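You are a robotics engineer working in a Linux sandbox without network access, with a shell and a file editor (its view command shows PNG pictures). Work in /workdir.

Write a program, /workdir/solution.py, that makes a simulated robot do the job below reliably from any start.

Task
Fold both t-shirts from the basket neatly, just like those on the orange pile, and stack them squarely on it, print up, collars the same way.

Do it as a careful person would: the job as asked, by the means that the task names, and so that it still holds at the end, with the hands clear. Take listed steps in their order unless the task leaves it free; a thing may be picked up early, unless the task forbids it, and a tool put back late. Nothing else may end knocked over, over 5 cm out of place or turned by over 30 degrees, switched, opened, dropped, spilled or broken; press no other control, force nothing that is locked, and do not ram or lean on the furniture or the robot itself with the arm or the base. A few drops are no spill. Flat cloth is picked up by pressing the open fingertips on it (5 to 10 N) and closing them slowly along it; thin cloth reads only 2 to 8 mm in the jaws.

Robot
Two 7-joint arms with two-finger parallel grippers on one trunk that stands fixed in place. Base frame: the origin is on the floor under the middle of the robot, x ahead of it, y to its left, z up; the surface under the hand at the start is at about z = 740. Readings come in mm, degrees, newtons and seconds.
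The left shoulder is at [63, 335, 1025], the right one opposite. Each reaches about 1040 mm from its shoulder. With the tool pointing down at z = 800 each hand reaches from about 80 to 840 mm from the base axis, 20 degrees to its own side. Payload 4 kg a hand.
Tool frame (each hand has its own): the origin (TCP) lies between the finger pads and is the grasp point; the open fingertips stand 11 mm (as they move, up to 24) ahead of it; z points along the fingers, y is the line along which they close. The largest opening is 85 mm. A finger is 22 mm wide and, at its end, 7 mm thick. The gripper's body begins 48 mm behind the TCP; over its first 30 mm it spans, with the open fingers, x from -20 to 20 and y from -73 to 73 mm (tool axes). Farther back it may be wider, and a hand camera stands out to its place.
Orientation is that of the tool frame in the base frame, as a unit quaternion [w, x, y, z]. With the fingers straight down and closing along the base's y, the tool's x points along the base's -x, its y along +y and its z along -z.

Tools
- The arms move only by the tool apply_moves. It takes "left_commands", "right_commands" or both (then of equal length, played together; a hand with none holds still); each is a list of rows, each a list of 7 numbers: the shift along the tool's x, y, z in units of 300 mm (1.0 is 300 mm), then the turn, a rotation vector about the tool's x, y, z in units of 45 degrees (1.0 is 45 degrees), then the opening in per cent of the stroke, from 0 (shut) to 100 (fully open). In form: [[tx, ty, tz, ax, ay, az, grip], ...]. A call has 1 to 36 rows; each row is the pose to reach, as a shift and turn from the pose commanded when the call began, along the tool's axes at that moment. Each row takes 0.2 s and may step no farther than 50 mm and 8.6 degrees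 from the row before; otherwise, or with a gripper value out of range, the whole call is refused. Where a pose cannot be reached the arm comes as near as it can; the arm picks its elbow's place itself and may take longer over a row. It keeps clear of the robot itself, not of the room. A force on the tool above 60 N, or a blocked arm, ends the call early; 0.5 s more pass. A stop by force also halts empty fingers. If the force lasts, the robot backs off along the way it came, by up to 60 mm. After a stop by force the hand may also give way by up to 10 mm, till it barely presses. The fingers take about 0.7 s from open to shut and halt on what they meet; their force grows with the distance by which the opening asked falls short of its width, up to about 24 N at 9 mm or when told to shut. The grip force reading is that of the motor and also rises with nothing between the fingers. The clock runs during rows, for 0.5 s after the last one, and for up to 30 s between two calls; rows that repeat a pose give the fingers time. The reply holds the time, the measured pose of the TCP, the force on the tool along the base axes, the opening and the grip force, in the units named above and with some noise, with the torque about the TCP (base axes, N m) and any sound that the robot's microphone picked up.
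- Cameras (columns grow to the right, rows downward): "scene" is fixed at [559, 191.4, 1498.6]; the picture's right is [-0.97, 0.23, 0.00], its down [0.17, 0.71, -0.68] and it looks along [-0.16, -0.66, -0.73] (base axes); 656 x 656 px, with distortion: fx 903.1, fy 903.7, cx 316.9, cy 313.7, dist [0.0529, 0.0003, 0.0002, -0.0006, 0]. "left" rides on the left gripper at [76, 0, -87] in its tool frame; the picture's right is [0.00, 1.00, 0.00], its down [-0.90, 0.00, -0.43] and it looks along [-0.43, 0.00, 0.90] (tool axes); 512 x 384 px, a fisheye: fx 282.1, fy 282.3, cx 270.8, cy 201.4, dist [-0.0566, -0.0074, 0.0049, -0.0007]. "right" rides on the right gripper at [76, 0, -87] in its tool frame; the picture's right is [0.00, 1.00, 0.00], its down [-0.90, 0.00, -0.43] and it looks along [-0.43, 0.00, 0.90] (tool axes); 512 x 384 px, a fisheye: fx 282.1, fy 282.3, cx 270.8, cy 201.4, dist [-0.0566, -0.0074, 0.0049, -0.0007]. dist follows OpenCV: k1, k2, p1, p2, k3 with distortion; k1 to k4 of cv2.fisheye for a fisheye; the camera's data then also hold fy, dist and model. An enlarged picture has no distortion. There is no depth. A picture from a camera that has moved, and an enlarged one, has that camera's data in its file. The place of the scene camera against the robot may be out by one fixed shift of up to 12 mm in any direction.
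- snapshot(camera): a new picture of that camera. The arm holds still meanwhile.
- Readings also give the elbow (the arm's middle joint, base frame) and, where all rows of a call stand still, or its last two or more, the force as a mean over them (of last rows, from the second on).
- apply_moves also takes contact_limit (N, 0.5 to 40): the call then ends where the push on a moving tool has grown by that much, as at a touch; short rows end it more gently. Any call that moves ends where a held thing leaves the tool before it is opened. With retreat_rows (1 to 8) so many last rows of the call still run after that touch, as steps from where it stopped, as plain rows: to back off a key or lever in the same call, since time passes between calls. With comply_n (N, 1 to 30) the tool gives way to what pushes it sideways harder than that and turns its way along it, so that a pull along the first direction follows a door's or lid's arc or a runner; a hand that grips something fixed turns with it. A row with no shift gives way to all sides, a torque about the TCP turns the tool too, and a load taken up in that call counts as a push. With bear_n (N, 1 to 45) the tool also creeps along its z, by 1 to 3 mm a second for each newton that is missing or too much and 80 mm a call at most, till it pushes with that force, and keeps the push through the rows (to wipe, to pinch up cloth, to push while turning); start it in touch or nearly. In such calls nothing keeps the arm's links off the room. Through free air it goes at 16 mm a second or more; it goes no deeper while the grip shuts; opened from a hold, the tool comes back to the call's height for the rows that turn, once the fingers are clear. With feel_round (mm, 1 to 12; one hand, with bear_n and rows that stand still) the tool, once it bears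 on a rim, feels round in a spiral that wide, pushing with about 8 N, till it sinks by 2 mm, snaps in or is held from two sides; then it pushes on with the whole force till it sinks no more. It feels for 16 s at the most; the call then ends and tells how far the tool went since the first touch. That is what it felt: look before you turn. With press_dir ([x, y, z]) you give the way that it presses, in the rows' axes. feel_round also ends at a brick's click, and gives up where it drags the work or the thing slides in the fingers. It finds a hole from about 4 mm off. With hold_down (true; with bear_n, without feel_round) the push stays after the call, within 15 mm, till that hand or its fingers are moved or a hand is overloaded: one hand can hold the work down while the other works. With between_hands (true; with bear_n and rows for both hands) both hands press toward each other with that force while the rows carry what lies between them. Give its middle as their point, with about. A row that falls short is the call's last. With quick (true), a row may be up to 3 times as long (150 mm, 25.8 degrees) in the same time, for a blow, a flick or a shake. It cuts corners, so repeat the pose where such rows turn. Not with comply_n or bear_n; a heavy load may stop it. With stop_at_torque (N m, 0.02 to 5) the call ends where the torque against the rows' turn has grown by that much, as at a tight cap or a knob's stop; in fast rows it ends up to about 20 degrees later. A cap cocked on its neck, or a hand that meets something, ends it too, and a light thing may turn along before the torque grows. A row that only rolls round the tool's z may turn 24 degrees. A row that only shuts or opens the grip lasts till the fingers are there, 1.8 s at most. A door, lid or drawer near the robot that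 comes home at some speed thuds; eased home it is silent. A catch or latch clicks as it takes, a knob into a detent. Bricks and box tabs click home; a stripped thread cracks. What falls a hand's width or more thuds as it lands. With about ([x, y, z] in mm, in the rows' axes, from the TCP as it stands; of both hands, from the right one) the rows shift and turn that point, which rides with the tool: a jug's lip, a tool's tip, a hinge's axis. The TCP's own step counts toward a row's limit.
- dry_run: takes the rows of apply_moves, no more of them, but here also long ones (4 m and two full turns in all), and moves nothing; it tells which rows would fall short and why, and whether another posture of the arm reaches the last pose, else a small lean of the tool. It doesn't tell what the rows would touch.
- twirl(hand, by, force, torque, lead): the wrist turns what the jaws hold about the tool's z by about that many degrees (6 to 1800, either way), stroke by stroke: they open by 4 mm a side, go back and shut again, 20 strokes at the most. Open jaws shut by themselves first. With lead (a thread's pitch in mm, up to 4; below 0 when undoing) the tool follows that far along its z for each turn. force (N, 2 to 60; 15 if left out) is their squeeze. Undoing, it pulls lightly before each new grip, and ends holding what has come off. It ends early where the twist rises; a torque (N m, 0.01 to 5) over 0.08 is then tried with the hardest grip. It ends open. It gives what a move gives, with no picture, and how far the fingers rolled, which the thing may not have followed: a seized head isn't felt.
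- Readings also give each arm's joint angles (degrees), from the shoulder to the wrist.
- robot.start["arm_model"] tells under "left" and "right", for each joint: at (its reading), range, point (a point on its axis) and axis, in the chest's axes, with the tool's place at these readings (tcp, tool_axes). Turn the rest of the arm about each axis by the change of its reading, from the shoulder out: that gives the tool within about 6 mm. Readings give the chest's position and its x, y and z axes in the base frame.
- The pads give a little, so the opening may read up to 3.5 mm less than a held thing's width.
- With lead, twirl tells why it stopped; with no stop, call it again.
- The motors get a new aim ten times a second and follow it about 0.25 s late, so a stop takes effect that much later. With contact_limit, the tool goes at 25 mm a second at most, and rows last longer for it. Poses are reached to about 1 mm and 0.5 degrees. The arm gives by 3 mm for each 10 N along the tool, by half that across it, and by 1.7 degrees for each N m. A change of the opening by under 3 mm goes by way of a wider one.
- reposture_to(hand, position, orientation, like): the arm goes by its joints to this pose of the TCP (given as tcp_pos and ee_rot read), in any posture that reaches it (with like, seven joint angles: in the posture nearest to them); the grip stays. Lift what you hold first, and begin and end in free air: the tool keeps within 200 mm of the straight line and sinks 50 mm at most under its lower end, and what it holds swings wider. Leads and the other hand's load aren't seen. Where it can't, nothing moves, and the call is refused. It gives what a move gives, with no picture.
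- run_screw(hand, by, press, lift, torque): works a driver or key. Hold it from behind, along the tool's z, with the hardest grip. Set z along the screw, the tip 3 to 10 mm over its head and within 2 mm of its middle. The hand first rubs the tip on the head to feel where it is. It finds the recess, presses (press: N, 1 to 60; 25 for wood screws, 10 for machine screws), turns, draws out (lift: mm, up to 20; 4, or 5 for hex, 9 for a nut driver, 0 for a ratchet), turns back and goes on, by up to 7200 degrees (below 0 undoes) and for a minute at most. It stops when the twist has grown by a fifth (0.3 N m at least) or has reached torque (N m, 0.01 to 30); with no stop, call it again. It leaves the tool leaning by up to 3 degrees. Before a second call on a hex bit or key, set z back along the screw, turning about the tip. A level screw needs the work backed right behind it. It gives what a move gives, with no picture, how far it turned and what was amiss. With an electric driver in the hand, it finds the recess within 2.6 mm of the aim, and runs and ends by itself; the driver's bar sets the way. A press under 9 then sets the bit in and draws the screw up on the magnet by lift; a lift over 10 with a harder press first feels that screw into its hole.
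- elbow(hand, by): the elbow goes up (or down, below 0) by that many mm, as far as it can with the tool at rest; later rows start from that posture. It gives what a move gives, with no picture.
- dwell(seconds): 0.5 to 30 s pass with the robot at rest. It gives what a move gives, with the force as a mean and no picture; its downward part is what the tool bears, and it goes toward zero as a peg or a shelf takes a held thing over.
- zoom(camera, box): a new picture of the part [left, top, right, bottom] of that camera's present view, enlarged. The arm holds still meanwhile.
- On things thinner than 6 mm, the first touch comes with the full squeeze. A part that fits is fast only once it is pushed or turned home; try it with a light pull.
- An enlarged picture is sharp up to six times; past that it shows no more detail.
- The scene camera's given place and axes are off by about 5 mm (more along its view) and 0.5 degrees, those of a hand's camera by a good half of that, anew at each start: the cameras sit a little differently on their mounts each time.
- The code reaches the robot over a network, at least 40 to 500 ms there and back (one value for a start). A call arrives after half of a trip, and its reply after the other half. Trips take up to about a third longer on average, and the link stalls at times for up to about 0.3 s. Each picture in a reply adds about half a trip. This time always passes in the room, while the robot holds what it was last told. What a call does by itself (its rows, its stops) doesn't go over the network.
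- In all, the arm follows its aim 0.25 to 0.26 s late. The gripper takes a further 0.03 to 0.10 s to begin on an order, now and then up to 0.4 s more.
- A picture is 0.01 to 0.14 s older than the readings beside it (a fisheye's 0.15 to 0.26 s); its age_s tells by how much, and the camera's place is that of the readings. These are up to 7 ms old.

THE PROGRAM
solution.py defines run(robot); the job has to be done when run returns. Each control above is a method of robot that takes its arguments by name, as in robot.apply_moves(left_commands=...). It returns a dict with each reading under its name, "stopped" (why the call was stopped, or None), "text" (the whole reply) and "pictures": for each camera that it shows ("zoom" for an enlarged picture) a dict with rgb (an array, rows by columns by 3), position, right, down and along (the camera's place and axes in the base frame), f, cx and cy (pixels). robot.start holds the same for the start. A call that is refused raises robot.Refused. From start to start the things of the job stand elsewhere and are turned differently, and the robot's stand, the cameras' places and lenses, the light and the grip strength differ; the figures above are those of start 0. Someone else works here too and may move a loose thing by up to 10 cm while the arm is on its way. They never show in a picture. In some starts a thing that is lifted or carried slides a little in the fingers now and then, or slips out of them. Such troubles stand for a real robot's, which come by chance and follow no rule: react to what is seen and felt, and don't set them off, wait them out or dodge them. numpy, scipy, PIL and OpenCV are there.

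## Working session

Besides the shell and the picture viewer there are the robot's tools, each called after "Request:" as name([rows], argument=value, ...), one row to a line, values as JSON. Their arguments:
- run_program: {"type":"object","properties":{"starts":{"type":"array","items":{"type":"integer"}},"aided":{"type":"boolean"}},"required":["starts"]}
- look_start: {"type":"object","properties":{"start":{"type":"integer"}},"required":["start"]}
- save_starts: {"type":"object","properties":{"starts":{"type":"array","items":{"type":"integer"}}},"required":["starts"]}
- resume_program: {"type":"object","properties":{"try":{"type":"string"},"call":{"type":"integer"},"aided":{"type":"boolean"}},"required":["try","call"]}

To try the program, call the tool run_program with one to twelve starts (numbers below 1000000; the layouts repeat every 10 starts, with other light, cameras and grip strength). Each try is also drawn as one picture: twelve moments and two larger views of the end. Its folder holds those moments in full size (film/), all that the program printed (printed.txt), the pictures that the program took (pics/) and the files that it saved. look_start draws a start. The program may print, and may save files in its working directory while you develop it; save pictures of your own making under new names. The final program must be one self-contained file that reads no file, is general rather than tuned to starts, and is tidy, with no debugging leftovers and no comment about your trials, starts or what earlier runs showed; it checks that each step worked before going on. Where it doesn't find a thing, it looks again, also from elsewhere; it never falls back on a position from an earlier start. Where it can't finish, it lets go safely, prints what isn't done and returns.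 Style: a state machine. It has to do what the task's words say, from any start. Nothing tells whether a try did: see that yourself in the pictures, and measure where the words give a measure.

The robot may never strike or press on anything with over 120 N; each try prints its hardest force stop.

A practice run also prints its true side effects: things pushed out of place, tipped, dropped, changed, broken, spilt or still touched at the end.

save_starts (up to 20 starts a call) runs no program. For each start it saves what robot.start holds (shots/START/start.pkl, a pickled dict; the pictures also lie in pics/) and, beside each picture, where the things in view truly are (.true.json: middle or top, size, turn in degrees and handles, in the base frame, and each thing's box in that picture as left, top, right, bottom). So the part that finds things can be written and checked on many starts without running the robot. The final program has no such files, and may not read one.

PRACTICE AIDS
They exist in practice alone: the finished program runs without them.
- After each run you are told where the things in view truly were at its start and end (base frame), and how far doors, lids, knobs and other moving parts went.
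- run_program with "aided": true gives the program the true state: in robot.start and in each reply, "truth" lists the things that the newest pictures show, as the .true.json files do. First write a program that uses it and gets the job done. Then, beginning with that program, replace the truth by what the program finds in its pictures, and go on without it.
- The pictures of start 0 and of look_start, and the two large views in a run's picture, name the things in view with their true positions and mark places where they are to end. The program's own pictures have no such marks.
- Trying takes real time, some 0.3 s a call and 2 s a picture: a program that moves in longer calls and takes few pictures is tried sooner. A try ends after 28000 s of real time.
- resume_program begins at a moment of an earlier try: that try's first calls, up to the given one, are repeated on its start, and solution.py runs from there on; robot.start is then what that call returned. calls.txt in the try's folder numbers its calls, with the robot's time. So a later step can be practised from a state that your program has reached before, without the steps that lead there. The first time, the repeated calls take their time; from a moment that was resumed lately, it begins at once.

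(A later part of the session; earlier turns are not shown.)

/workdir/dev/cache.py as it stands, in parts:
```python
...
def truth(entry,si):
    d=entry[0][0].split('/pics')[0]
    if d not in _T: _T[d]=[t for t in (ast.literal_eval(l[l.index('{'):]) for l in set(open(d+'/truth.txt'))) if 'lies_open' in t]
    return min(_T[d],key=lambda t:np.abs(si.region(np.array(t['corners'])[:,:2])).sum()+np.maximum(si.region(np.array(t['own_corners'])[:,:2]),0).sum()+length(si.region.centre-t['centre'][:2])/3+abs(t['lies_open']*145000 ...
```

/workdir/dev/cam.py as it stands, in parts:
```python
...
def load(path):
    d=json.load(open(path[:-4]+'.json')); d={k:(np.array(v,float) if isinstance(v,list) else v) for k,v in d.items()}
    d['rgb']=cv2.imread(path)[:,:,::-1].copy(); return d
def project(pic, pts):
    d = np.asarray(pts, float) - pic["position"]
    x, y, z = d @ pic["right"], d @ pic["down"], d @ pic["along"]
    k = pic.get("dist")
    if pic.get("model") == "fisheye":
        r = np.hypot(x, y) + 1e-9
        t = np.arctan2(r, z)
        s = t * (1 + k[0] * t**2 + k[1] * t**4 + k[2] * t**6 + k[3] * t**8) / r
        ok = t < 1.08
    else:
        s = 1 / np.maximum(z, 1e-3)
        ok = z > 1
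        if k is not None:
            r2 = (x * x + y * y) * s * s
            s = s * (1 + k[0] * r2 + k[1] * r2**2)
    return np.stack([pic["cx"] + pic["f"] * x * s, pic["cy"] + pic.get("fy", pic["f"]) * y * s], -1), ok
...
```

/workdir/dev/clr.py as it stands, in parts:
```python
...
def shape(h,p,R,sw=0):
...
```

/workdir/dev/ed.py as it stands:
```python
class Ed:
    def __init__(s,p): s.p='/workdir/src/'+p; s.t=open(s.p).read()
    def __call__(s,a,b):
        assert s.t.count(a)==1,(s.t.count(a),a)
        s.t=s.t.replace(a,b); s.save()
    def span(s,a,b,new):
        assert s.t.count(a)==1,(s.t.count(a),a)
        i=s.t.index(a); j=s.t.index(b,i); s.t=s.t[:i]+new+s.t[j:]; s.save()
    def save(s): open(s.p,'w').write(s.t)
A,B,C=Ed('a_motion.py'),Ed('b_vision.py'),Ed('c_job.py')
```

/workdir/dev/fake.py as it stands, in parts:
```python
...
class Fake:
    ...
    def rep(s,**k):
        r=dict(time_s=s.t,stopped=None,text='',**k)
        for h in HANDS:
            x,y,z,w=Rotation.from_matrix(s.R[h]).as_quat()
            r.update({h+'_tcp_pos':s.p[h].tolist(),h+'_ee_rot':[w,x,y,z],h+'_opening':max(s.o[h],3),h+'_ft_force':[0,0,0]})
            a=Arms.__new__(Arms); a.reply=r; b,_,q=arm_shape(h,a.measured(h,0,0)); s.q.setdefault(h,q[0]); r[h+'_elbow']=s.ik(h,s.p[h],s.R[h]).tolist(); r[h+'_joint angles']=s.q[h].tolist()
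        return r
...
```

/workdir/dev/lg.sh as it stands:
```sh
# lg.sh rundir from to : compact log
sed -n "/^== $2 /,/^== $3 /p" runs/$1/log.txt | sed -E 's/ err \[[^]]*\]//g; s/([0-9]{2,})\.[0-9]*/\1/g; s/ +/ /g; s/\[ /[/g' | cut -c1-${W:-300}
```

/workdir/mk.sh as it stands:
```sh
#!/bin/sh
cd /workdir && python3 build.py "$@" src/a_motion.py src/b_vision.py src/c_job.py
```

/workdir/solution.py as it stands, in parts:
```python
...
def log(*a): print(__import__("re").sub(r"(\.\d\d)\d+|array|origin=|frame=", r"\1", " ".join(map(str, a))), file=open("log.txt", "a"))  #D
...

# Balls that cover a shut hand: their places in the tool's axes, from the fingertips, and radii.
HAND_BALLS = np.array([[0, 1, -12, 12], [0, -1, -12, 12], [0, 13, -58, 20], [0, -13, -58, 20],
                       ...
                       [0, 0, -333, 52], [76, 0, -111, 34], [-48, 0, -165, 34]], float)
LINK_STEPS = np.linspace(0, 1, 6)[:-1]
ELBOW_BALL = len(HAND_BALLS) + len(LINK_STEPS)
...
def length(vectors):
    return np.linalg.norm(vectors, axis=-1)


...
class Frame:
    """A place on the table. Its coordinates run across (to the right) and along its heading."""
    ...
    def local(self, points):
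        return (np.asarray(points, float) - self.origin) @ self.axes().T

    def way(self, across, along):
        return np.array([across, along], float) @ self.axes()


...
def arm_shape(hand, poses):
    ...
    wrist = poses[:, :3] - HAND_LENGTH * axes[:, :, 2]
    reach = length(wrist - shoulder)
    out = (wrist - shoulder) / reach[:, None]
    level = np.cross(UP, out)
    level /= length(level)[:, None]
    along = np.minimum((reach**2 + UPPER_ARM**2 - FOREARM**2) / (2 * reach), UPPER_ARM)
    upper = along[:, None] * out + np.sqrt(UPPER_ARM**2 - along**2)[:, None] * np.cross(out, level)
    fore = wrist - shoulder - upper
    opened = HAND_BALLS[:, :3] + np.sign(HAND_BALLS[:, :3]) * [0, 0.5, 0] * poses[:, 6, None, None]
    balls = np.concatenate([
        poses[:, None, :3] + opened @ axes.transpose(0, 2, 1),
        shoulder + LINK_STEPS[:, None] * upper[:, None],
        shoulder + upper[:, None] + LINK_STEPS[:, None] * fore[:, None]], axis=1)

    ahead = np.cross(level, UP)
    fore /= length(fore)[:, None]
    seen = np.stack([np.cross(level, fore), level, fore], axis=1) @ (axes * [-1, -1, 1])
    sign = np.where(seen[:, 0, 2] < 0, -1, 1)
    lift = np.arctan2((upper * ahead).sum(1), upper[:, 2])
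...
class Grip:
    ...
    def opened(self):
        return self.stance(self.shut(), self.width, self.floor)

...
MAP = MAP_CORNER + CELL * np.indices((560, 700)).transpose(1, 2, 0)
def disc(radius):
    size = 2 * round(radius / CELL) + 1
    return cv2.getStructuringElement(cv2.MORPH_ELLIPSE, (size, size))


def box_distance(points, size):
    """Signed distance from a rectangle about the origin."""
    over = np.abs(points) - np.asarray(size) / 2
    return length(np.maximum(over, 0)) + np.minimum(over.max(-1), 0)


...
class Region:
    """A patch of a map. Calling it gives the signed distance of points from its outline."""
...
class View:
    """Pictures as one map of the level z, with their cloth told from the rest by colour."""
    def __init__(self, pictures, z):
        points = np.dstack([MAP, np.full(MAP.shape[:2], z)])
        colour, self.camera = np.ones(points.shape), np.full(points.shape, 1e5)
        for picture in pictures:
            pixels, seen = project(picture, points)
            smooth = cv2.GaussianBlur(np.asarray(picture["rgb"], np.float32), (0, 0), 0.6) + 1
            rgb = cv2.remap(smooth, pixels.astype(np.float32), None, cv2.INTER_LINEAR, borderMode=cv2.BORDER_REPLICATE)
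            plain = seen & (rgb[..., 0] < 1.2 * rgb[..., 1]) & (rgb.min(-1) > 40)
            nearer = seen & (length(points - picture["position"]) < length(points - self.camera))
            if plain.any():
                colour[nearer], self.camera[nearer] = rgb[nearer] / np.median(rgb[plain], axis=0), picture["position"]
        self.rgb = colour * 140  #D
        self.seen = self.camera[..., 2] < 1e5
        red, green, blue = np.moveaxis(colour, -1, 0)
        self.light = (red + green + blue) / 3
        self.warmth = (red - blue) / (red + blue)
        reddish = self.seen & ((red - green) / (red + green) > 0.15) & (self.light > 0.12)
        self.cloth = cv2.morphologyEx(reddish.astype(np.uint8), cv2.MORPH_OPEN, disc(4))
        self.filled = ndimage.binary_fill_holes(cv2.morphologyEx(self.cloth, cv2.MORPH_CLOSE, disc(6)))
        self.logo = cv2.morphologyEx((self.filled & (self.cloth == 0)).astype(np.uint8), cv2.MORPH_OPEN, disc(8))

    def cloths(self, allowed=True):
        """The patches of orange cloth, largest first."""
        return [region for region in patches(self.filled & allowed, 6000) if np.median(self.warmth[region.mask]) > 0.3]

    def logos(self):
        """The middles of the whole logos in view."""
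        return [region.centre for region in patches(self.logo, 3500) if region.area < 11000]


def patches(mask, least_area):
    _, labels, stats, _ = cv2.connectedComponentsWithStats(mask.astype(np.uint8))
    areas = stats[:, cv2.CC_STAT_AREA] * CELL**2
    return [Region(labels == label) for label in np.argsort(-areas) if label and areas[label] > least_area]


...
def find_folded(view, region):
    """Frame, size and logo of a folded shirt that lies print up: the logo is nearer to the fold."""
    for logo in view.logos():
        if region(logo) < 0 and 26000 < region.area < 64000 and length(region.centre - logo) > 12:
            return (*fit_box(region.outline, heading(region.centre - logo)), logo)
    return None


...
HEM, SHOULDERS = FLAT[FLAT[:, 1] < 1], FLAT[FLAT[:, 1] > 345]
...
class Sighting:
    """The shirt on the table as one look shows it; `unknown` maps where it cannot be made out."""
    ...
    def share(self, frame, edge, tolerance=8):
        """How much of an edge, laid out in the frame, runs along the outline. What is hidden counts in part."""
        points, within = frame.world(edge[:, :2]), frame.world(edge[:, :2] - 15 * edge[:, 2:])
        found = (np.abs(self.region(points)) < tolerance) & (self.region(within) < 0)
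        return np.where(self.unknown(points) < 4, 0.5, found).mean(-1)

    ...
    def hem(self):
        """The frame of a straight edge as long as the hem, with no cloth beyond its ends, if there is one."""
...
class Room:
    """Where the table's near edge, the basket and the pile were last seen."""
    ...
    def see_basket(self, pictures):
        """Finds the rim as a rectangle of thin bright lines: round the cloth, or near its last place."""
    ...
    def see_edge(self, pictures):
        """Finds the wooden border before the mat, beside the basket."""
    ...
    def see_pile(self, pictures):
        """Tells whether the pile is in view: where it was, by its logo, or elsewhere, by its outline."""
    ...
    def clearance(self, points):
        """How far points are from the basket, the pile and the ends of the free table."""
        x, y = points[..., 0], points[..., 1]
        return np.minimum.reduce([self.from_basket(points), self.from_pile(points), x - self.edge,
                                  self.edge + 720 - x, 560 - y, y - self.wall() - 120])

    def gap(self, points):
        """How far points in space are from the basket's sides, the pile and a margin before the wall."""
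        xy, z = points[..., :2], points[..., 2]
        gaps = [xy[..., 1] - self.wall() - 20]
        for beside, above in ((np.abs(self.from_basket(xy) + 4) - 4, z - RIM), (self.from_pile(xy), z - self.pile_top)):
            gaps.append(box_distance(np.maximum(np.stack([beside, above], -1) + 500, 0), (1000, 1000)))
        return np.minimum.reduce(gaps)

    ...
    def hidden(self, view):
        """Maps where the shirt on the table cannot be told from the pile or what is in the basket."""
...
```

View /workdir/view/a.png

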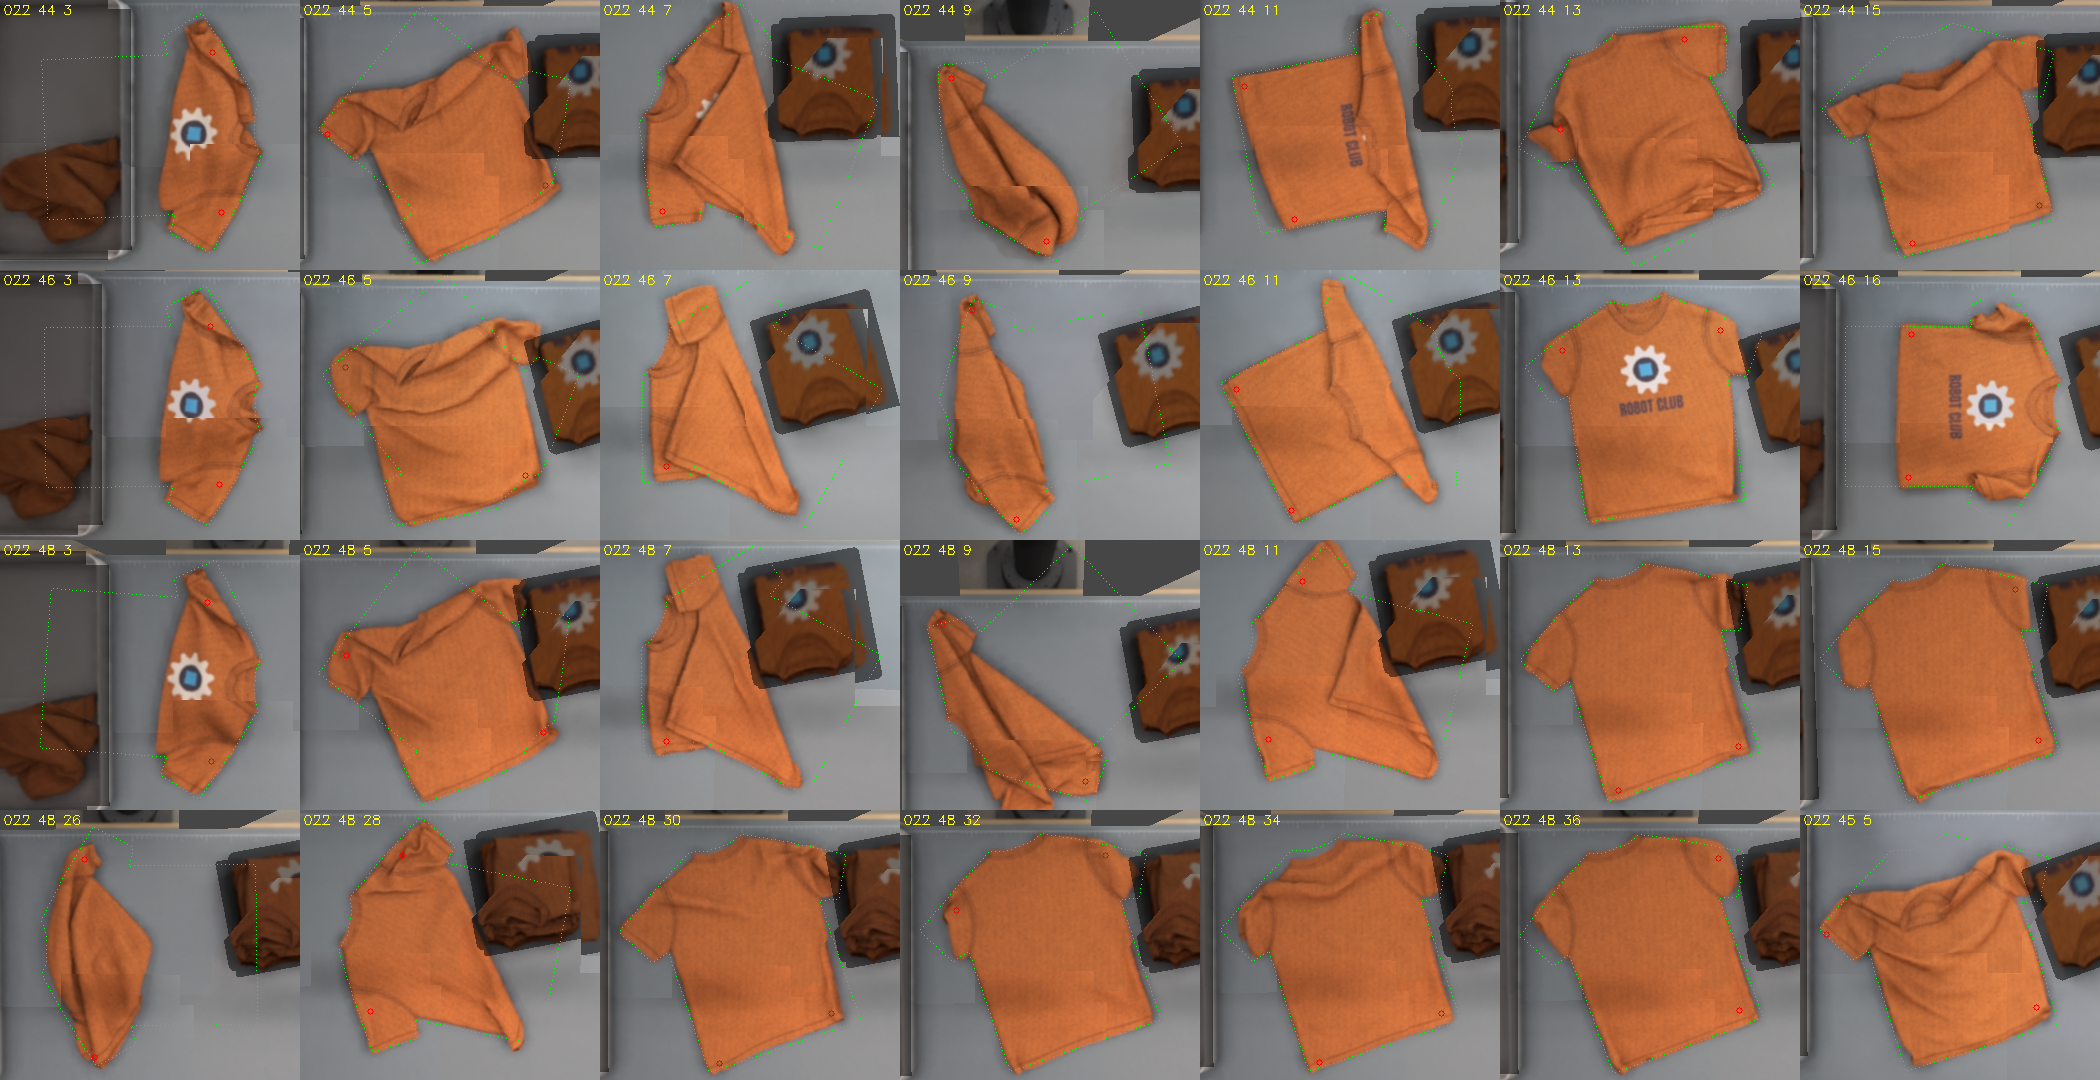

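```bash
cd /workdir; sed -i "s/max(s.o\[h\],3)/max(s.o[h],5)/" dev/fake.py; cat dev/cache.py | cut -c1-260; grep -h "  hem " runs/022_start48/log.txt | sed 's/Frame//g; s/  */ /g' | cut -c1-170
```

```text
"""cache.py runs..: pickle the inspect pictures (file names + room) and the truth"""
import sys,glob,re,os,pickle,ast,copy; sys.path[:0]=['/workdir','/workdir/dev']
import solution as S; from solution import *
from cam import load
S.log=lambda *a:0
def build(d):
    fs=sorted(glob.glob(d+'/pics/*.png'),key=lambda f:int(os.path.basename(f).split('_')[0])); k=[os.path.basename(f)[:-4].split('_')[1] for f in fs]
    R=Room(); out=[]
    R.see_basket([load(fs[3])]); R.see_pile([load(fs[4])]); R.see_edge([load(fs[3])])
    for i in range(5,len(fs)-2):
        if k[i:i+3]==['left','right','right']: out.append((fs[i+1:i+3],(R.edge,R.basket.origin,R.basket.angle,R.pile.origin,R.pile.angle)))
    return out
def sighting(entry):
    fs,r=entry; R=Room(); R.edge=r[0]; R.basket=Frame(*r[1:3]); R.pile=Frame(*r[3:5])
    v=View([load(f) for f in fs],746); u=R.hidden(v); c=[r for r in v.cloths(~u) if R.clearance(r.points).max()>20]
    return R,(Sighting(v,c[0],u) if c else None)
def entries(*runs): return [e for r in runs for e in pickle.load(open(f'/workdir/dev/c{r}.pkl','rb'))]
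if __name__=='__main__':
    for r in sys.argv[1:]:
        E=[e for d in sorted(glob.glob(f'/workdir/runs/{r}_start*')) for e in build(d)]; pickle.dump(E,open(f'/workdir/dev/c{r}.pkl','wb')); print(r,len(E))
_T={}
def truth(entry,si):
    d=entry[0][0].split('/pics')[0]
    if d not in _T: _T[d]=[t for t in (ast.literal_eval(l[l.index('{'):]) for l in set(open(d+'/truth.txt'))) if 'lies_open' in t]
    return min(_T[d],key=lambda t:np.abs(si.region(np.array(t['corners'])[:,:2])).sum()+np.maximum(si.region(np.array(t['own_corners'])[:,:2]),0).sum()+length(si.region.centre-t['centre'][:2])/3+abs(t['lies_open']*145000-si.region.area)/500)
 hem None top (([ 603.3, -418.6]), angle=90.64) 0.86 body 0.50 sleeves 0.20 long [448.]
 hem None top (([ 468. , -141.7]), angle=52.63) 0.67 body 0.34 sleeves 0.5 long [482.9]
 hem None top (([692.7, 377.3]), angle=245.69) 0.70 body 0.41 sleeves 0.18 long [518.3]
 hem None top (([368.9, 170.7]), angle=312.04) 0.65 body 0.29 sleeves 0.70 long [484.7]
 hem None top (([695.5, 323.5]), angle=256.84) 0.82 body 0.63 sleeves 0.83 long [520.8]
 hem (([812.6, 60.7]), angle=200) top (([809.5, 69.3]), angle=197.91) 0.95 body 0.84 sleeves 0.60 long [487.]
 hem (([802.4, 57.7]), angle=198) top (([800. , 70.1]), angle=200.27) 0.87 body 0.95 sleeves 0.58 long [486.8]
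 hem None top (([537.6, 234.6]), angle=285.10) 0.68 body 0.28 sleeves 0.20 long [449.]
 hem None top (([672.2, 334.5]), angle=258.19) 1.0 body 0.62 sleeves 0.95 long [494.3]
 hem (([802.7, 55.5]), angle=202) top (([806.8, 70. ]), angle=198.06) 0.95 body 0.73 sleeves 0.62 long [482.8]
 hem (([794.5, 63. ]), angle=200) top (([786.9, 75.3]), angle=201.11) 0.78 body 0.85 sleeves 0.29 long [497.8]
 hem (([812.3, 55. ]), angle=200) top (([823.7, 45.2]), angle=181.07) 0.74 body 0.72 sleeves 0.41 long [505.5]
 hem (([798.3, 57.4]), angle=202) top (([787.7, 64.7]), angle=202.67) 0.87 body 0.95 sleeves 0.25 long [495.5]
```

```bash
cd /workdir; cat > dev/rp.py <<'EOF'
"""rp.py runs..: caches the masks of each inspect as dev/mRUN.pkl"""
import sys,glob,re,os,pickle,ast; sys.path[:0]=['/workdir','/workdir/dev']
import solution as S; from solution import *
from cam import load
import cache
S.log=lambda *a:0
def build(d):
    fs=sorted(glob.glob(d+'/pics/*.png'),key=lambda f:int(os.path.basename(f).split('_')[0])); k=[os.path.basename(f)[:-4].split('_')[1] for f in fs]
    R=Room(); R.see_basket([load(fs[3])]); R.see_pile([load(fs[4])]); R.see_edge([load(fs[3])])
    st=[l.split()[1:3] for l in open(d+'/log.txt') if l.startswith('==')]; ins=[(int(a[0]),p[1]) for p,a in zip(st,st[1:]) if a[1]=='inspect']
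    I=[i for i in range(5,len(fs)-3) if k[i:i+4]==['left','right','right','left']]; out=[]
    for i,(step,prev) in zip(I,ins):
        v=View([load(f) for f in fs[i+1:i+4]],746); u=R.hidden(v); c=[r for r in v.cloths(~u) if R.clearance(r.points).max()>20]
        if c:
            si=Sighting(v,c[0],u); t=cache.truth((fs[i:],),si) if os.path.exists(d+'/truth.txt') else None
            out.append((d.split('start')[1],step,prev,np.packbits(c[0].mask),np.packbits(u),t))
    return out
def entries(*runs):
    for r in runs:
        for s,step,prev,m,u,t in pickle.load(open(f'/workdir/dev/m{r}.pkl','rb')):
            un=lambda b:np.unpackbits(b).reshape(MAP.shape[:2])
            yield s,step,prev,Sighting(None,Region(un(m)),un(u)),t
if __name__=='__main__':
    for r in sys.argv[1:]:
        E=[e for d in sorted(glob.glob(f'/workdir/runs/{r}_start*')) for e in build(d)]; pickle.dump(E,open(f'/workdir/dev/m{r}.pkl','wb')); print(r,len(E))
EOF
export OMP_NUM_THREADS=1; (python3 dev/rp.py 020 021 & python3 dev/rp.py 022; wait)
cat > dev/hm.py <<'EOF'
from rp import *
for s,step,prev,si,t in entries(*sys.argv[1:]):
    if prev.startswith(('fold','stack')): continue
    c=np.array(t['own_corners'])[:2,:2]; best=None
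    for angle in range(0,360,2):
        across,along=Frame(0,angle).local(si.region.outline).T
        rim,deeper=along<along.min()+25,along<along.min()+70
        w=np.ptp(across[rim])
        if abs(w-310)<45 and np.ptp(across[deeper])<w+40:
            f=Frame(Frame(0,angle).way(across[rim].min()+w/2,np.median(along[rim])),angle)
            e=(si.share(f,HEM,10)+si.share(f,HEM,4)/10,w,np.ptp(across[deeper])-w,si.share(f,HEM),si.share(f,HEM,11),length(f.origin-c.mean(0)))
            best=max(best or e,e)
    old=si.hem() is not None
    if best and (not old or best[-1]>35) and best[4]>.6: print(s,step,prev,'old',old,'TRUE' if best[-1]<35 else 'false',np.round(best[1:],2).tolist(),round(length(c[0]-c[1])))
EOF
PYTHONPATH=dev python3 dev/hm.py 020 021 022 | sort -k6,6 -s
```

```text
022 99
020 91
021 83Traceback (most recent call last):
  File "/workdir/dev/hm.py", line 1, in <module>
    from rp import *
  File "/workdir/dev/rp.py", line 3, in <module>
    import solution as S; from solution import *
    ^^^^^^^^^^^^^^^^^^^^
  File "/workdir/solution.py", line 13, in <module>
    import cv2
ModuleNotFoundError: No module named 'cv2'
```

```bash
cd /workdir; OMP_NUM_THREADS=1 python3 dev/hm.py 020 021 022 | sort -k6,6 -s
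```

```text
32 13 recover old False TRUE [292.17, 20.13, 0.75, 0.85, 18.77] 286
34 18 draw_out old False TRUE [288.45, 5.99, 0.88, 0.9, 15.21] 279
36 22 draw_out old False TRUE [272.61, 0.0, 0.85, 0.85, 26.44] 216
44 7 stretch old False TRUE [300.9, 9.73, 0.88, 0.95, 21.93] 293
45 7 stretch old False TRUE [294.93, 11.96, 0.88, 0.92, 26.99] 295
46 7 stretch old False TRUE [282.08, 27.82, 0.88, 0.88, 29.13] 261
46 9 draw_out old False TRUE [301.65, 17.08, 0.57, 0.68, 19.02] 277
48 7 stretch old False TRUE [304.13, 5.79, 0.88, 0.95, 20.34] 299
23 24 stretch old False false [334.66, 38.32, 0.94, 0.94, 38.04] 269
23 29 spread old True false [315.47, 0.7, 1.0, 1.0, 89.63] 305
23 32 turn_aside old True false [309.25, 6.16, 0.95, 0.95, 81.13] 276
23 34 spread old True false [316.0, 2.0, 1.0, 1.0, 89.5] 296
23 36 spread old True false [325.31, 0.37, 1.0, 1.0, 94.88] 301
32 15 draw_out old False false [286.27, 31.07, 0.7, 0.82, 103.18] 160
32 33 stretch old False false [347.54, 27.02, 0.92, 1.0, 179.38] 146
35 26 stretch old False false [335.39, 26.75, 0.48, 0.62, 184.93] 71
36 26 draw_out old False false [310.09, 28.53, 0.88, 0.92, 58.23] 182
36 34 stretch old False false [353.02, 38.62, 0.52, 0.72, 194.26] 152
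38 22 spread old False false [349.86, 34.77, 0.72, 0.82, 200.19] 198
42 20 spread old True false [353.56, 1.03, 1.0, 1.0, 189.13] 59
42 42 turn_aside old False false [353.02, 34.51, 0.62, 0.72, 205.92] 211
43 3 fetch old False false [270.18, 38.54, 0.68, 0.85, 106.82] 114
43 20 stretch old False false [269.87, 34.29, 0.82, 0.85, 239.94] 60
44 11 stretch old False false [312.62, 39.32, 0.75, 0.78, 194.79] 124
46 18 spread old True false [330.29, 0.0, 1.0, 1.0, 73.84] 255
46 20 spread old True false [315.01, 5.91, 0.98, 1.0, 103.59] 299
```

```bash
cd /workdir; PYTHONPATH=dev python3 - <<'EOF'
from ed import *
B("if abs(np.ptp(across[rim]) - 315) < 22 and np.ptp(across[deeper]) < np.ptp(across[rim]) + 19:","if 278 < np.ptp(across[rim]) < 337 and np.ptp(across[deeper]) < max(np.ptp(across[rim]), 300) + 19:")
B("if self.share(frame, HEM) > 0.88)","if self.share(frame, HEM, 11) > 0.86)")
C("body > 0.9 - 0.02 * min(len(self.tails), 7)","body > 0.88 - 0.02 * min(len(self.tails), 6)")
EOF
./mk.sh; export OMP_NUM_THREADS=1;  python3 dev/hm.py 020 021 022 | sort -k6,6 -s | grep "TRUE\|old True" & python3 dev/fake.py 322 722; wait; W=250 sh dev/lg.sh 022_start42 38 43 | grep -v "rows\|travel" | cut -c1-250
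```

```text
32 13 recover old False TRUE [292.17, 20.13, 0.75, 0.85, 18.77] 286
36 22 draw_out old False TRUE [272.61, 0.0, 0.85, 0.85, 26.44] 216
46 9 draw_out old False TRUE [301.65, 17.08, 0.57, 0.68, 19.02] 277
23 29 spread old True false [315.47, 0.7, 1.0, 1.0, 89.63] 305
23 32 turn_aside old True false [309.25, 6.16, 0.95, 0.95, 81.13] 276
23 34 spread old True false [316.0, 2.0, 1.0, 1.0, 89.5] 296
23 36 spread old True false [325.31, 0.37, 1.0, 1.0, 94.88] 301
32 15 draw_out old True false [286.27, 31.07, 0.7, 0.82, 103.18] 160
42 20 spread old True false [353.56, 1.03, 1.0, 1.0, 189.13] 59
46 18 spread old True false [330.29, 0.0, 1.0, 1.0, 73.84] 255
46 20 spread old True false [315.01, 5.91, 0.98, 1.0, 103.59] 299
322 survey fetch spreadH (spreadS^) turn_asideS^ spreadH^ first second in_half stack check_pile fetch stretch spreadS first second in_half stack check_pile finish t=623 real=75
   wall gap 159 ups 0
722 survey fetch spreadH (spreadS^) turn_asideS^ spreadH^ first second in_half stack check_pile fetch stretch spreadS first second in_half stack check_pile finish t=629 real=65
   wall gap 135 ups 0
== 38 stretch t=1000 real=3487
 plan 1.0 0.1 Frame(([630, 220]), angle=115) {'left': (([833, -143]), 52, ([322, 31, -24])), 'right': (([427, -119]), -155, ([115, 0., 0.]))}
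 stretched 198 26
== 39 inspect t=1036 real=3731
 basket 2.7 Frame(([615, -334]), angle=4)
 hem None top Frame(([489, 517]), angle=294) 0.79 body 0.41 sleeves 0.66 long [463]
 holds [Hold(places=[(([484, 112 ]), -96), (([802 , 253]), -34)], along=346, tail=0, print_up=False)]
== 40 spread t=1058 real=3758
 span -155 322
== 41 turn_aside t=1058 real=3758
 plan 0.1 0.1 Frame(([630, 170]), angle=90) {'left': (([777, 271]), -35, ([55, 7., 6.])), 'right': (([488, 142]), -96, ([174, 1., 1.]))}
 stretched 153 7.11
== 42 inspect t=1098 real=3989
 basket 2.75 Frame(([615, -334]), angle=4)
 hem Frame(([645, -63]), angle=86) top Frame(([884, 4.6]), angle=152) 0.65 body 0.54 sleeves 0.0 long [430]
 holds [Hold(places=[(([804, -70]), -43), (([486, -46]), -139)], along=20, tail=430, print_up=True)]
== 43 spread t=1119 real=4017
```

```bash
cd /workdir; cat > dev/bk.py <<'EOF'
import sys,re,numpy as np
for d in sys.argv[1:]:
    prev=None; out=[]; last=''
    for l in open(d+'/log.txt'):
        if l.startswith('==') and 'inspect' not in l: last=' '.join(l.split()[1:3])
        if l.startswith('  basket'):
            v=np.array(re.findall(r'-?\d+\.?\d*',l),float)
            if prev is not None and (np.abs(v[1:3]-prev[1:3]).max()>5 or v[3]!=prev[3]): out.append((last,v.tolist()))
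            prev=v
        if l.startswith('  pile') and 'survey' not in last: out.append((last,re.sub(' +',' ',l.strip())[:70]))
    print(d[-10:],out)
EOF
python3 dev/bk.py runs/022* runs/020*
```

```text
22_start42 [('4 spread', [2.59, 615.6, -329.3, 2.0]), ('23 spread', [2.56, 615.5, -332.6, 4.0]), ('36 fetch', [2.93, 615.7, -333.3, 2.0]), ('36 fetch', [2.73, 615.6, -334.6, 4.0])]
22_start43 [('2 fetch', [2.64, 518.0, -422.0, 0.0])]
22_start44 []
22_start45 []
22_start46 []
22_start48 [('14 spread', [2.96, 612.4, -411.5, 2.0]), ('16 fold_first_side', [3.06, 614.0, -414.0, 0.0]), ('20 fold_in_half', [2.87, 612.4, -411.5, 2.0]), ('23 check_pile', [2.98, 614.0, -414.0, 0.0]), ('27 stretch', 'pile []'), ('29 spread', 'pile []'), ('31 spread', 'pile []'), ('35 spread', 'pile []'), ('37 fold_first_side', 'pile []'), ('39 fold_second_side', 'pile []'), ('41 fold_in_half', 'pile []')]
20_start20 [('0 survey', [2.51, 464.0, -456.0, 0.0]), ('2 fetch', [2.81, 462.0, -470.0, 0.0])]
20_start21 []
20_start22 [('4 spread', [2.64, 607.4, -323.6, 2.0]), ('8 spread', [2.52, 595.5, -328.0, 2.0]), ('23 spread', [2.71, 595.4, -332.0, 4.0])]
20_start23 []
20_start27 []
20_start29 []
```

```bash
cd /workdir; W=260 sh dev/lg.sh 022_start42 4 5 | sed -n '2,4p;12,20p' | sed 's/| l [^|]*//'; W=260 sh dev/lg.sh 020_start22 8 9 | sed 's/| l [^|]*//' | grep -v travel; cat > /tmp/p.py <<'EOF'
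import sys,glob,os; sys.path[:0]=['/workdir','/workdir/dev']
import solution as S; from solution import *
from cam import load
d='runs/022_start48'
fs=sorted(glob.glob(d+'/pics/*.png'),key=lambda f:int(os.path.basename(f).split('_')[0])); k=[os.path.basename(f)[:-4].split('_')[1] for f in fs]
z=k.index('zoom'); I=[z+1]+[i for i in range(z+2,len(fs)-3) if k[i:i+4]==['left','right','right','left']]
ims=[]
for i in I[:6]:
    v=View([load(fs[i])],803); print(fs[i],[(r.area,r.centre) for r in patches(v.logo,1000)],[r.area for r in v.cloths()])
    ims.append(cv2.imread(fs[i])[40:330,120:440])
cv2.imwrite('view/a.png',np.hstack(ims))
EOF
python3 /tmp/p.py
```

```text
 span 175 319
 plan 0.4 0.4 Frame(([810, 150]), angle=200) {'left': (([468, -55]), 115, ([385, 3., -3.])), 'right': (([787, -79]), 88, ([358, 13, 3.]))}
 114: travel 9.4s/7 left [461 -40 875 384 2.6 -2.6 33 ] [43 37 0. 83 -0. 57 -67] [43, 36, 1.8, 82, -1.4, 57, -66] 
 138: 12 rows 3.6s/25 | r [600 -95 802 304 38 23] o 3.1 F [0. 0.2 -0.1] E [356 -346 1321] d1
 elbow up right [356, -346, 1321] [336, -289, 1335] [321 -244 1343] 2.10 [1. 1.9 -1.1] [9.4, 42, -11, 123, 8.2, -28, -79]
 142: 3 rows 1.7s/13 | r [540 -120 756 314 38 19] o 3.1 F [0.3 -0.1 0.7] E [352 -242 1315] d-7
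 145: 9 rows 3.6s/21 | r [517 -134 857 315 36 6.8] o 85 F [0.3 0.2 0.4] E [190 -206 1406] d4
== 5 inspect t=146 real=480
== 8 spread t=184 real=671
 span 109 340
 plan 0.1 0.1 Frame(([810, 140]), angle=200) {'left': (([421, 165]), 169, ([259, 0., 0.])), 'right': (([533, -157]), -175, ([-85, 0., -2.]))}
 197: 3 rows 1.2s/2 | r [517 -158 805 -84 0.6 -2.1] o 33 F [0. -0.2 -0.3] E [300 -234 1355] d-4
 200: 2 rows 2.9s/16 | r [516 -159 746 -84 0.6 -2.1] o 33 F [0.6 0.3 -0.9] E [330 -219 1325] d1
 201: 3 rows 1.2s/10 | r [518 -159 742 -84 0.9 -1.9] o 33 F [0.1 -1.5 6.2] E [335 -220 1322] d-2
 203: 9 rows 2.4s/28 | r [532 -156 749 -85 0.4 -2.1] o 3.4 F [-0.6 0.6 -0.8] E [336 -216 1321] d3
 209: 20 rows 5.4s/73 | r [891 1.5 1119 -69 45 26] o 2.7 F [0.4 0.1 0.1] E [370 -247 1296] d2
 213: 14 rows 3.7s/37 | r [541 -127 762 -44 38 16] o 2.7 F [2.8 1.7 11] E [343 -244 1325] d-2
 217: 10 rows 4.3s/21 | r [515 -148 858 -45 36 3.5] o 85 F [-0.1 -0.3 0.3] E [179 -200 1406] d4
== 9 inspect t=217 real=873
runs/022_start48/pics/273_left.png [(6160.0, array([469.4, 259.6]))] [37232.0]
runs/022_start48/pics/274_left.png [(6040.0, array([469.4, 259.3]))] [37264.0]
runs/022_start48/pics/281_left.png [] [26700.0]
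runs/022_start48/pics/300_left.png [(6100.0, array([470. , 259.2]))] [49380.0, 37292.0]
runs/022_start48/pics/322_left.png [] [108292.0]
runs/022_start48/pics/343_left.png [] [135084.0]
```

View /workdir/view/a.png

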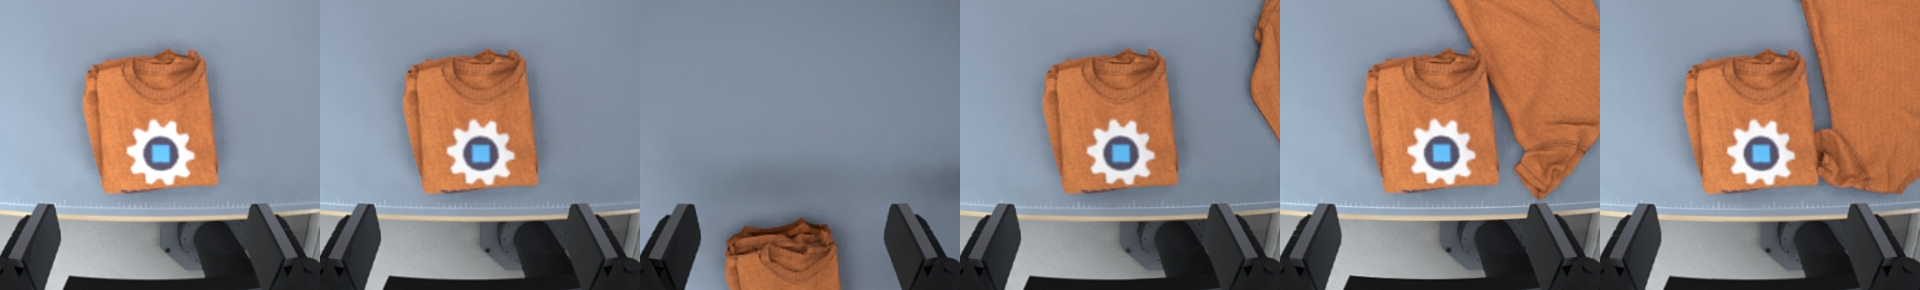

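```bash
cd /workdir; PYTHONPATH=dev python3 - <<'EOF'
from ed import *
A.span("# Balls that cover a shut hand","LINK_STEPS =",'''# Balls that cover a hand: their places in the tool's axes, from the shut fingertips, their radii,
# and the share of the opening by which they move along y.
HAND_BALLS = np.array([[0, 1, -12, 12, 0.5], [0, -1, -12, 12, -0.5], [0, 15, -58, 20, 0.45], [0, -15, -58, 20, -0.45],
                       [0, 45, -98, 20, 0.1], [0, -45, -98, 20, -0.1], [0, 0, -100, 42, 0], [0, 0, -150, 46, 0],
                       [0, 0, -210, 46, 0], [0, 0, -270, 46, 0], [0, 0, -333, 52, 0],
                       [76, 0, -111, 34, 0], [-48, 0, -165, 34, 0]])
''')
A("np.sign(HAND_BALLS[:, :3]) * [0, 0.5, 0] * poses","HAND_BALLS[:, 4:] * [0, 1, 0] * poses")
B.span("        self.cloth = cv2.morphologyEx(reddish","    def cloths(",'''        cloth = opened(reddish, 4)
        logos = [gap for gap in patches(opened(filled(cloth, 18) & ~cloth, 8), 3500)
                 if gap.area < 11000 and np.ptp(np.percentile(self.warmth[gap.mask], (3, 60))) > 0.15]
        self.logos = [logo.centre for logo in logos]
        self.filled = filled(np.any([cloth, *(logo.mask for logo in logos)], axis=0), 6)

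''')
B.span('''
    def logos(self):''','''

def patches(''','')
B("def box_distance(",'''def opened(mask, radius):
    return cv2.morphologyEx(mask.astype(np.uint8), cv2.MORPH_OPEN, disc(radius)) > 0


def filled(mask, radius):
    return ndimage.binary_fill_holes(cv2.morphologyEx(mask.astype(np.uint8), cv2.MORPH_CLOSE, disc(radius)))


def box_distance(''')
B.t=B.t.replace("view.logos()","view.logos"); B.save()
A.t=A.t.replace("    opened = HAND_BALLS","    spread = HAND_BALLS").replace("+ opened @ axes","+ spread @ axes"); A.save()
EOF
./mk.sh; grep -n "\.cloth\b\|\.logo\b" src/*.py | cut -c1-150; cat > /tmp/p.py <<'EOF'
import sys,glob,os; sys.path[:0]=['/workdir','/workdir/dev']
import solution as S; from solution import *
from cam import load
for d in sys.argv[1:]:
    fs=sorted(glob.glob(d+'/pics/*.png'),key=lambda f:int(os.path.basename(f).split('_')[0])); k=[os.path.basename(f)[:-4].split('_')[1] for f in fs]
    I=[i for i in range(5,len(fs)-3) if k[i:i+4]==['left','right','right','left'] and load(fs[i])['position'][0]<620]; out=[]
    for i in I[::2]:
        v=View([load(fs[i])],790); r,g,b=np.moveaxis(v.rgb/140,-1,0); cloth=opened(v.seen&((r-g)/(r+g)>.15)&(v.light>.12),4)
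        out.append('/'.join(f'{p.area/1000:.1f}:{np.ptp(np.percentile(v.warmth[p.mask],(3,60))):.2f}' for p in patches(opened(filled(cloth,18)&~cloth,8),2000)) or '-')
    print(d[-2:],*out)
EOF
export OMP_NUM_THREADS=1; python3 /tmp/p.py runs/022* & python3 /tmp/p.py runs/020* runs/021_start3[2-5]; wait
```

```text
src/b_vision.py:251:        self.edge = self.basket = self.pile = self.logo = None
src/b_vision.py:295:        if self.pile is not None and any(length(logo - self.logo) < 8 for logo in view.logos):
src/b_vision.py:304:            self.pile, _, self.logo = found[0]
src/b_vision.py:314:                self.logo = logo
42 5.6:0.42 5.5:0.44 5.8:0.41 5.4:0.46 5.5:0.44 5.5:0.43 5.6:0.45 5.5:0.42/5.1:0.41 6.3:0.40 6.2:0.42
43 6.2:0.35 6.2:0.35 6.7:0.30 6.8:0.30/5.1:0.37 6.6:0.28 6.5:0.29 6.5:0.29 6.2:0.31/4.9:0.39
44 5.6:0.47 5.7:0.47 5.8:0.43 5.7:0.46 5.7:0.46/3.7:0.01 5.7:0.46 6.6:0.45 6.6:0.46 6.6:0.46/2.9:0.01 6.6:0.46
45 6.0:0.34 6.0:0.34 6.0:0.34/4.1:0.01 6.0:0.33 6.0:0.33 6.3:0.31 6.3:0.31 6.4:0.29 6.3:0.31 6.3:0.29/5.3:0.42
46 5.9:0.36 5.9:0.35/4.0:0.01 5.6:0.40 5.7:0.38/4.6:0.39 5.9:0.37 5.8:0.38 5.9:0.35/5.0:0.39 6.0:0.36 6.4:0.30 6.0:0.34 6.1:0.33/4.7:0.42
48 5.6:0.46 5.5:0.46 5.6:0.46 5.6:0.46/3.2:0.01 5.6:0.46 5.6:0.46/4.7:0.46 6.7:0.44 6.6:0.43/3.0:0.01 6.6:0.43/3.2:0.01 6.6:0.43 6.7:0.43/4.6:0.46
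20 6.6:0.30 6.5:0.34 7.0:0.28 6.7:0.29 7.5:0.26/5.8:0.33 - 7.1:0.19 6.7:0.21 7.1:0.19/6.5:0.33
21 5.9:0.41 5.8:0.43/3.7:0.01 6.0:0.37 5.8:0.42 5.3:0.37 5.3:0.37 5.3:0.36/2.5:0.01 5.3:0.39 5.4:0.35/4.9:0.34
22 6.5:0.37 6.1:0.41 6.4:0.38/2.8:0.01 6.0:0.42 7.0:0.34 7.0:0.36 6.8:0.38/3.4:0.01 7.1:0.35/3.4:0.01 6.8:0.38 6.7:0.37/4.7:0.35
23 6.5:0.27 6.8:0.26 6.6:0.27 6.8:0.25 6.5:0.27 6.1:0.30 6.2:0.29/4.4:0.42 6.7:0.26 6.6:0.26 6.7:0.26/5.2:0.36
27 5.2:0.49 5.2:0.49 5.2:0.49 5.2:0.49/4.6:0.46 5.7:0.46 5.7:0.46 5.7:0.46 5.7:0.46 5.7:0.46
29 5.5:0.48 5.5:0.48/4.1:0.01 5.5:0.48 5.4:0.48 6.1:0.47 6.1:0.47 6.1:0.47 6.1:0.47
32 5.7:0.43 5.6:0.43 5.6:0.42 5.6:0.43/4.9:0.01 5.8:0.01/5.7:0.42 5.8:0.42 5.7:0.42/2.2:0.01 5.7:0.43/4.4:0.01
33 5.7:0.49 5.5:0.49 5.6:0.49 5.6:0.48 5.6:0.48 5.8:0.46 5.8:0.46 5.8:0.47
34 5.6:0.44 5.6:0.44 5.7:0.44 5.7:0.44 5.7:0.44 7.3:0.01/5.7:0.44 5.7:0.44 5.8:0.43
35 5.7:0.45 5.6:0.43/2.5:0.01 5.5:0.45 5.8:0.43/2.7:0.01 5.6:0.44 5.6:0.45 5.6:0.46 5.6:0.46
```

```bash
cd /workdir; PYTHONPATH=dev python3 - <<'EOF'
from ed import *
B.span("        logos = [gap for gap in patches(","    def cloths(",'''        self.logos = []         # the middles of the gaps in the cloth that have a blue core
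        for gap in patches(opened(filled(cloth, 18) & ~cloth, 8), 3500):
            warmth = self.warmth[gap.mask]
            core = gap.points[warmth < min(np.percentile(warmth, 20), np.median(warmth) - 0.08)]
            if gap.area < 11000 and len(core) > 30:
                self.logos.append(np.median(core, axis=0))
                cloth |= gap.mask
        self.filled = filled(cloth, 6)

''')
B("length(logo - self.logo) < 8","length(logo - self.logo) < 10")
EOF
./mk.sh; cat > /tmp/p.py <<'EOF'
import sys,glob,os; sys.path[:0]=['/workdir','/workdir/dev']
import solution as S; from solution import *
from cam import load
S.log=lambda *a:0
for d in sys.argv[1:]:
    fs=sorted(glob.glob(d+'/pics/*.png'),key=lambda f:int(os.path.basename(f).split('_')[0])); k=[os.path.basename(f)[:-4].split('_')[1] for f in fs]
    R=Room(); R.see_basket([load(fs[3])]); R.see_pile([load(fs[4])])
    I=[i for i in range(5,len(fs)-3) if k[i:i+4]==['left','right','right','left'] and load(fs[i])['position'][0]<620]; out=[]
    for i in I[::2]:
        v=View([load(fs[i])],782+21*('zoom' in k[:i])); L=[R.pile.local(l) for l in v.logos if length(l-R.pile.origin)<100]
        out.append('%d,%d'%tuple(L[0]) if L else '-')
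    print(d[-2:],R.basket.origin,R.pile.origin,round(R.pile.angle),*out)
EOF
export OMP_NUM_THREADS=1; python3 /tmp/p.py runs/022* & python3 /tmp/p.py runs/020* ; wait
```

```text
20 [ 464. -474.] [389.  257.4] 24 0,-36 0,-36 0,-36 0,-36 0,-36 - 5,-12 4,-13 4,-12
21 [ 606. -422.] [519.4 289.7] 21 0,-31 0,-31 0,-31 0,-31 -1,-18 -1,-18 -1,-18 0,-19 0,-19
22 [ 620. -318.] [516.1 340. ] 21 0,-32 0,-32 0,-32 0,-32 9,-42 9,-42 8,-44 9,-42 9,-42 9,-42
23 [ 516. -420.] [423.  200.4] -3 4,-36 4,-34 4,-34 4,-34 2,-32 4,-32 4,-32 4,-32 4,-32 4,-32
27 [ 466. -362.] [359.6 253.4] 5 1,-39 1,-39 1,-39 1,-39 -4,-15 -4,-15 -4,-15 -4,-15 -4,-15
29 [ 618. -316.] [560.  378.4] 16 -2,-30 -1,-28 -1,-28 -2,-30 1,-25 1,-25 1,-25 1,-25
42 [ 620. -322.] [519.3 343.9] 21 -1,-30 -1,-30 -1,-30 -1,-30 -1,-30 -1,-30 -1,-30 -1,-30 1,-34 1,-34
43 [ 516. -418.] [424.3 193.1] -2 2,-36 2,-36 2,-36 0,-36 2,-26 3,-26 2,-26 4,-26
44 [ 568. -368.] [487.7 313.1] 2 0,-31 0,-33 0,-31 0,-31 0,-32 0,-31 -8,-37 -8,-37 -8,-37 -8,-37
45 [ 458. -476.] [404.3 218. ] 20 2,-35 2,-35 2,-35 0,-34 2,-35 1,-26 0,-25 0,-25 0,-25 0,-25
46 [ 516. -420.] [458.9 284.8] 15 0,-34 0,-34 0,-34 0,-34 0,-34 0,-34 0,-34 3,-28 2,-30 5,-29 5,-29
48 [ 612. -414.] [513.8 273. ] 11 1,-32 1,-32 1,-31 1,-32 1,-30 1,-32 6,-45 4,-47 4,-45 4,-45 4,-45
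```

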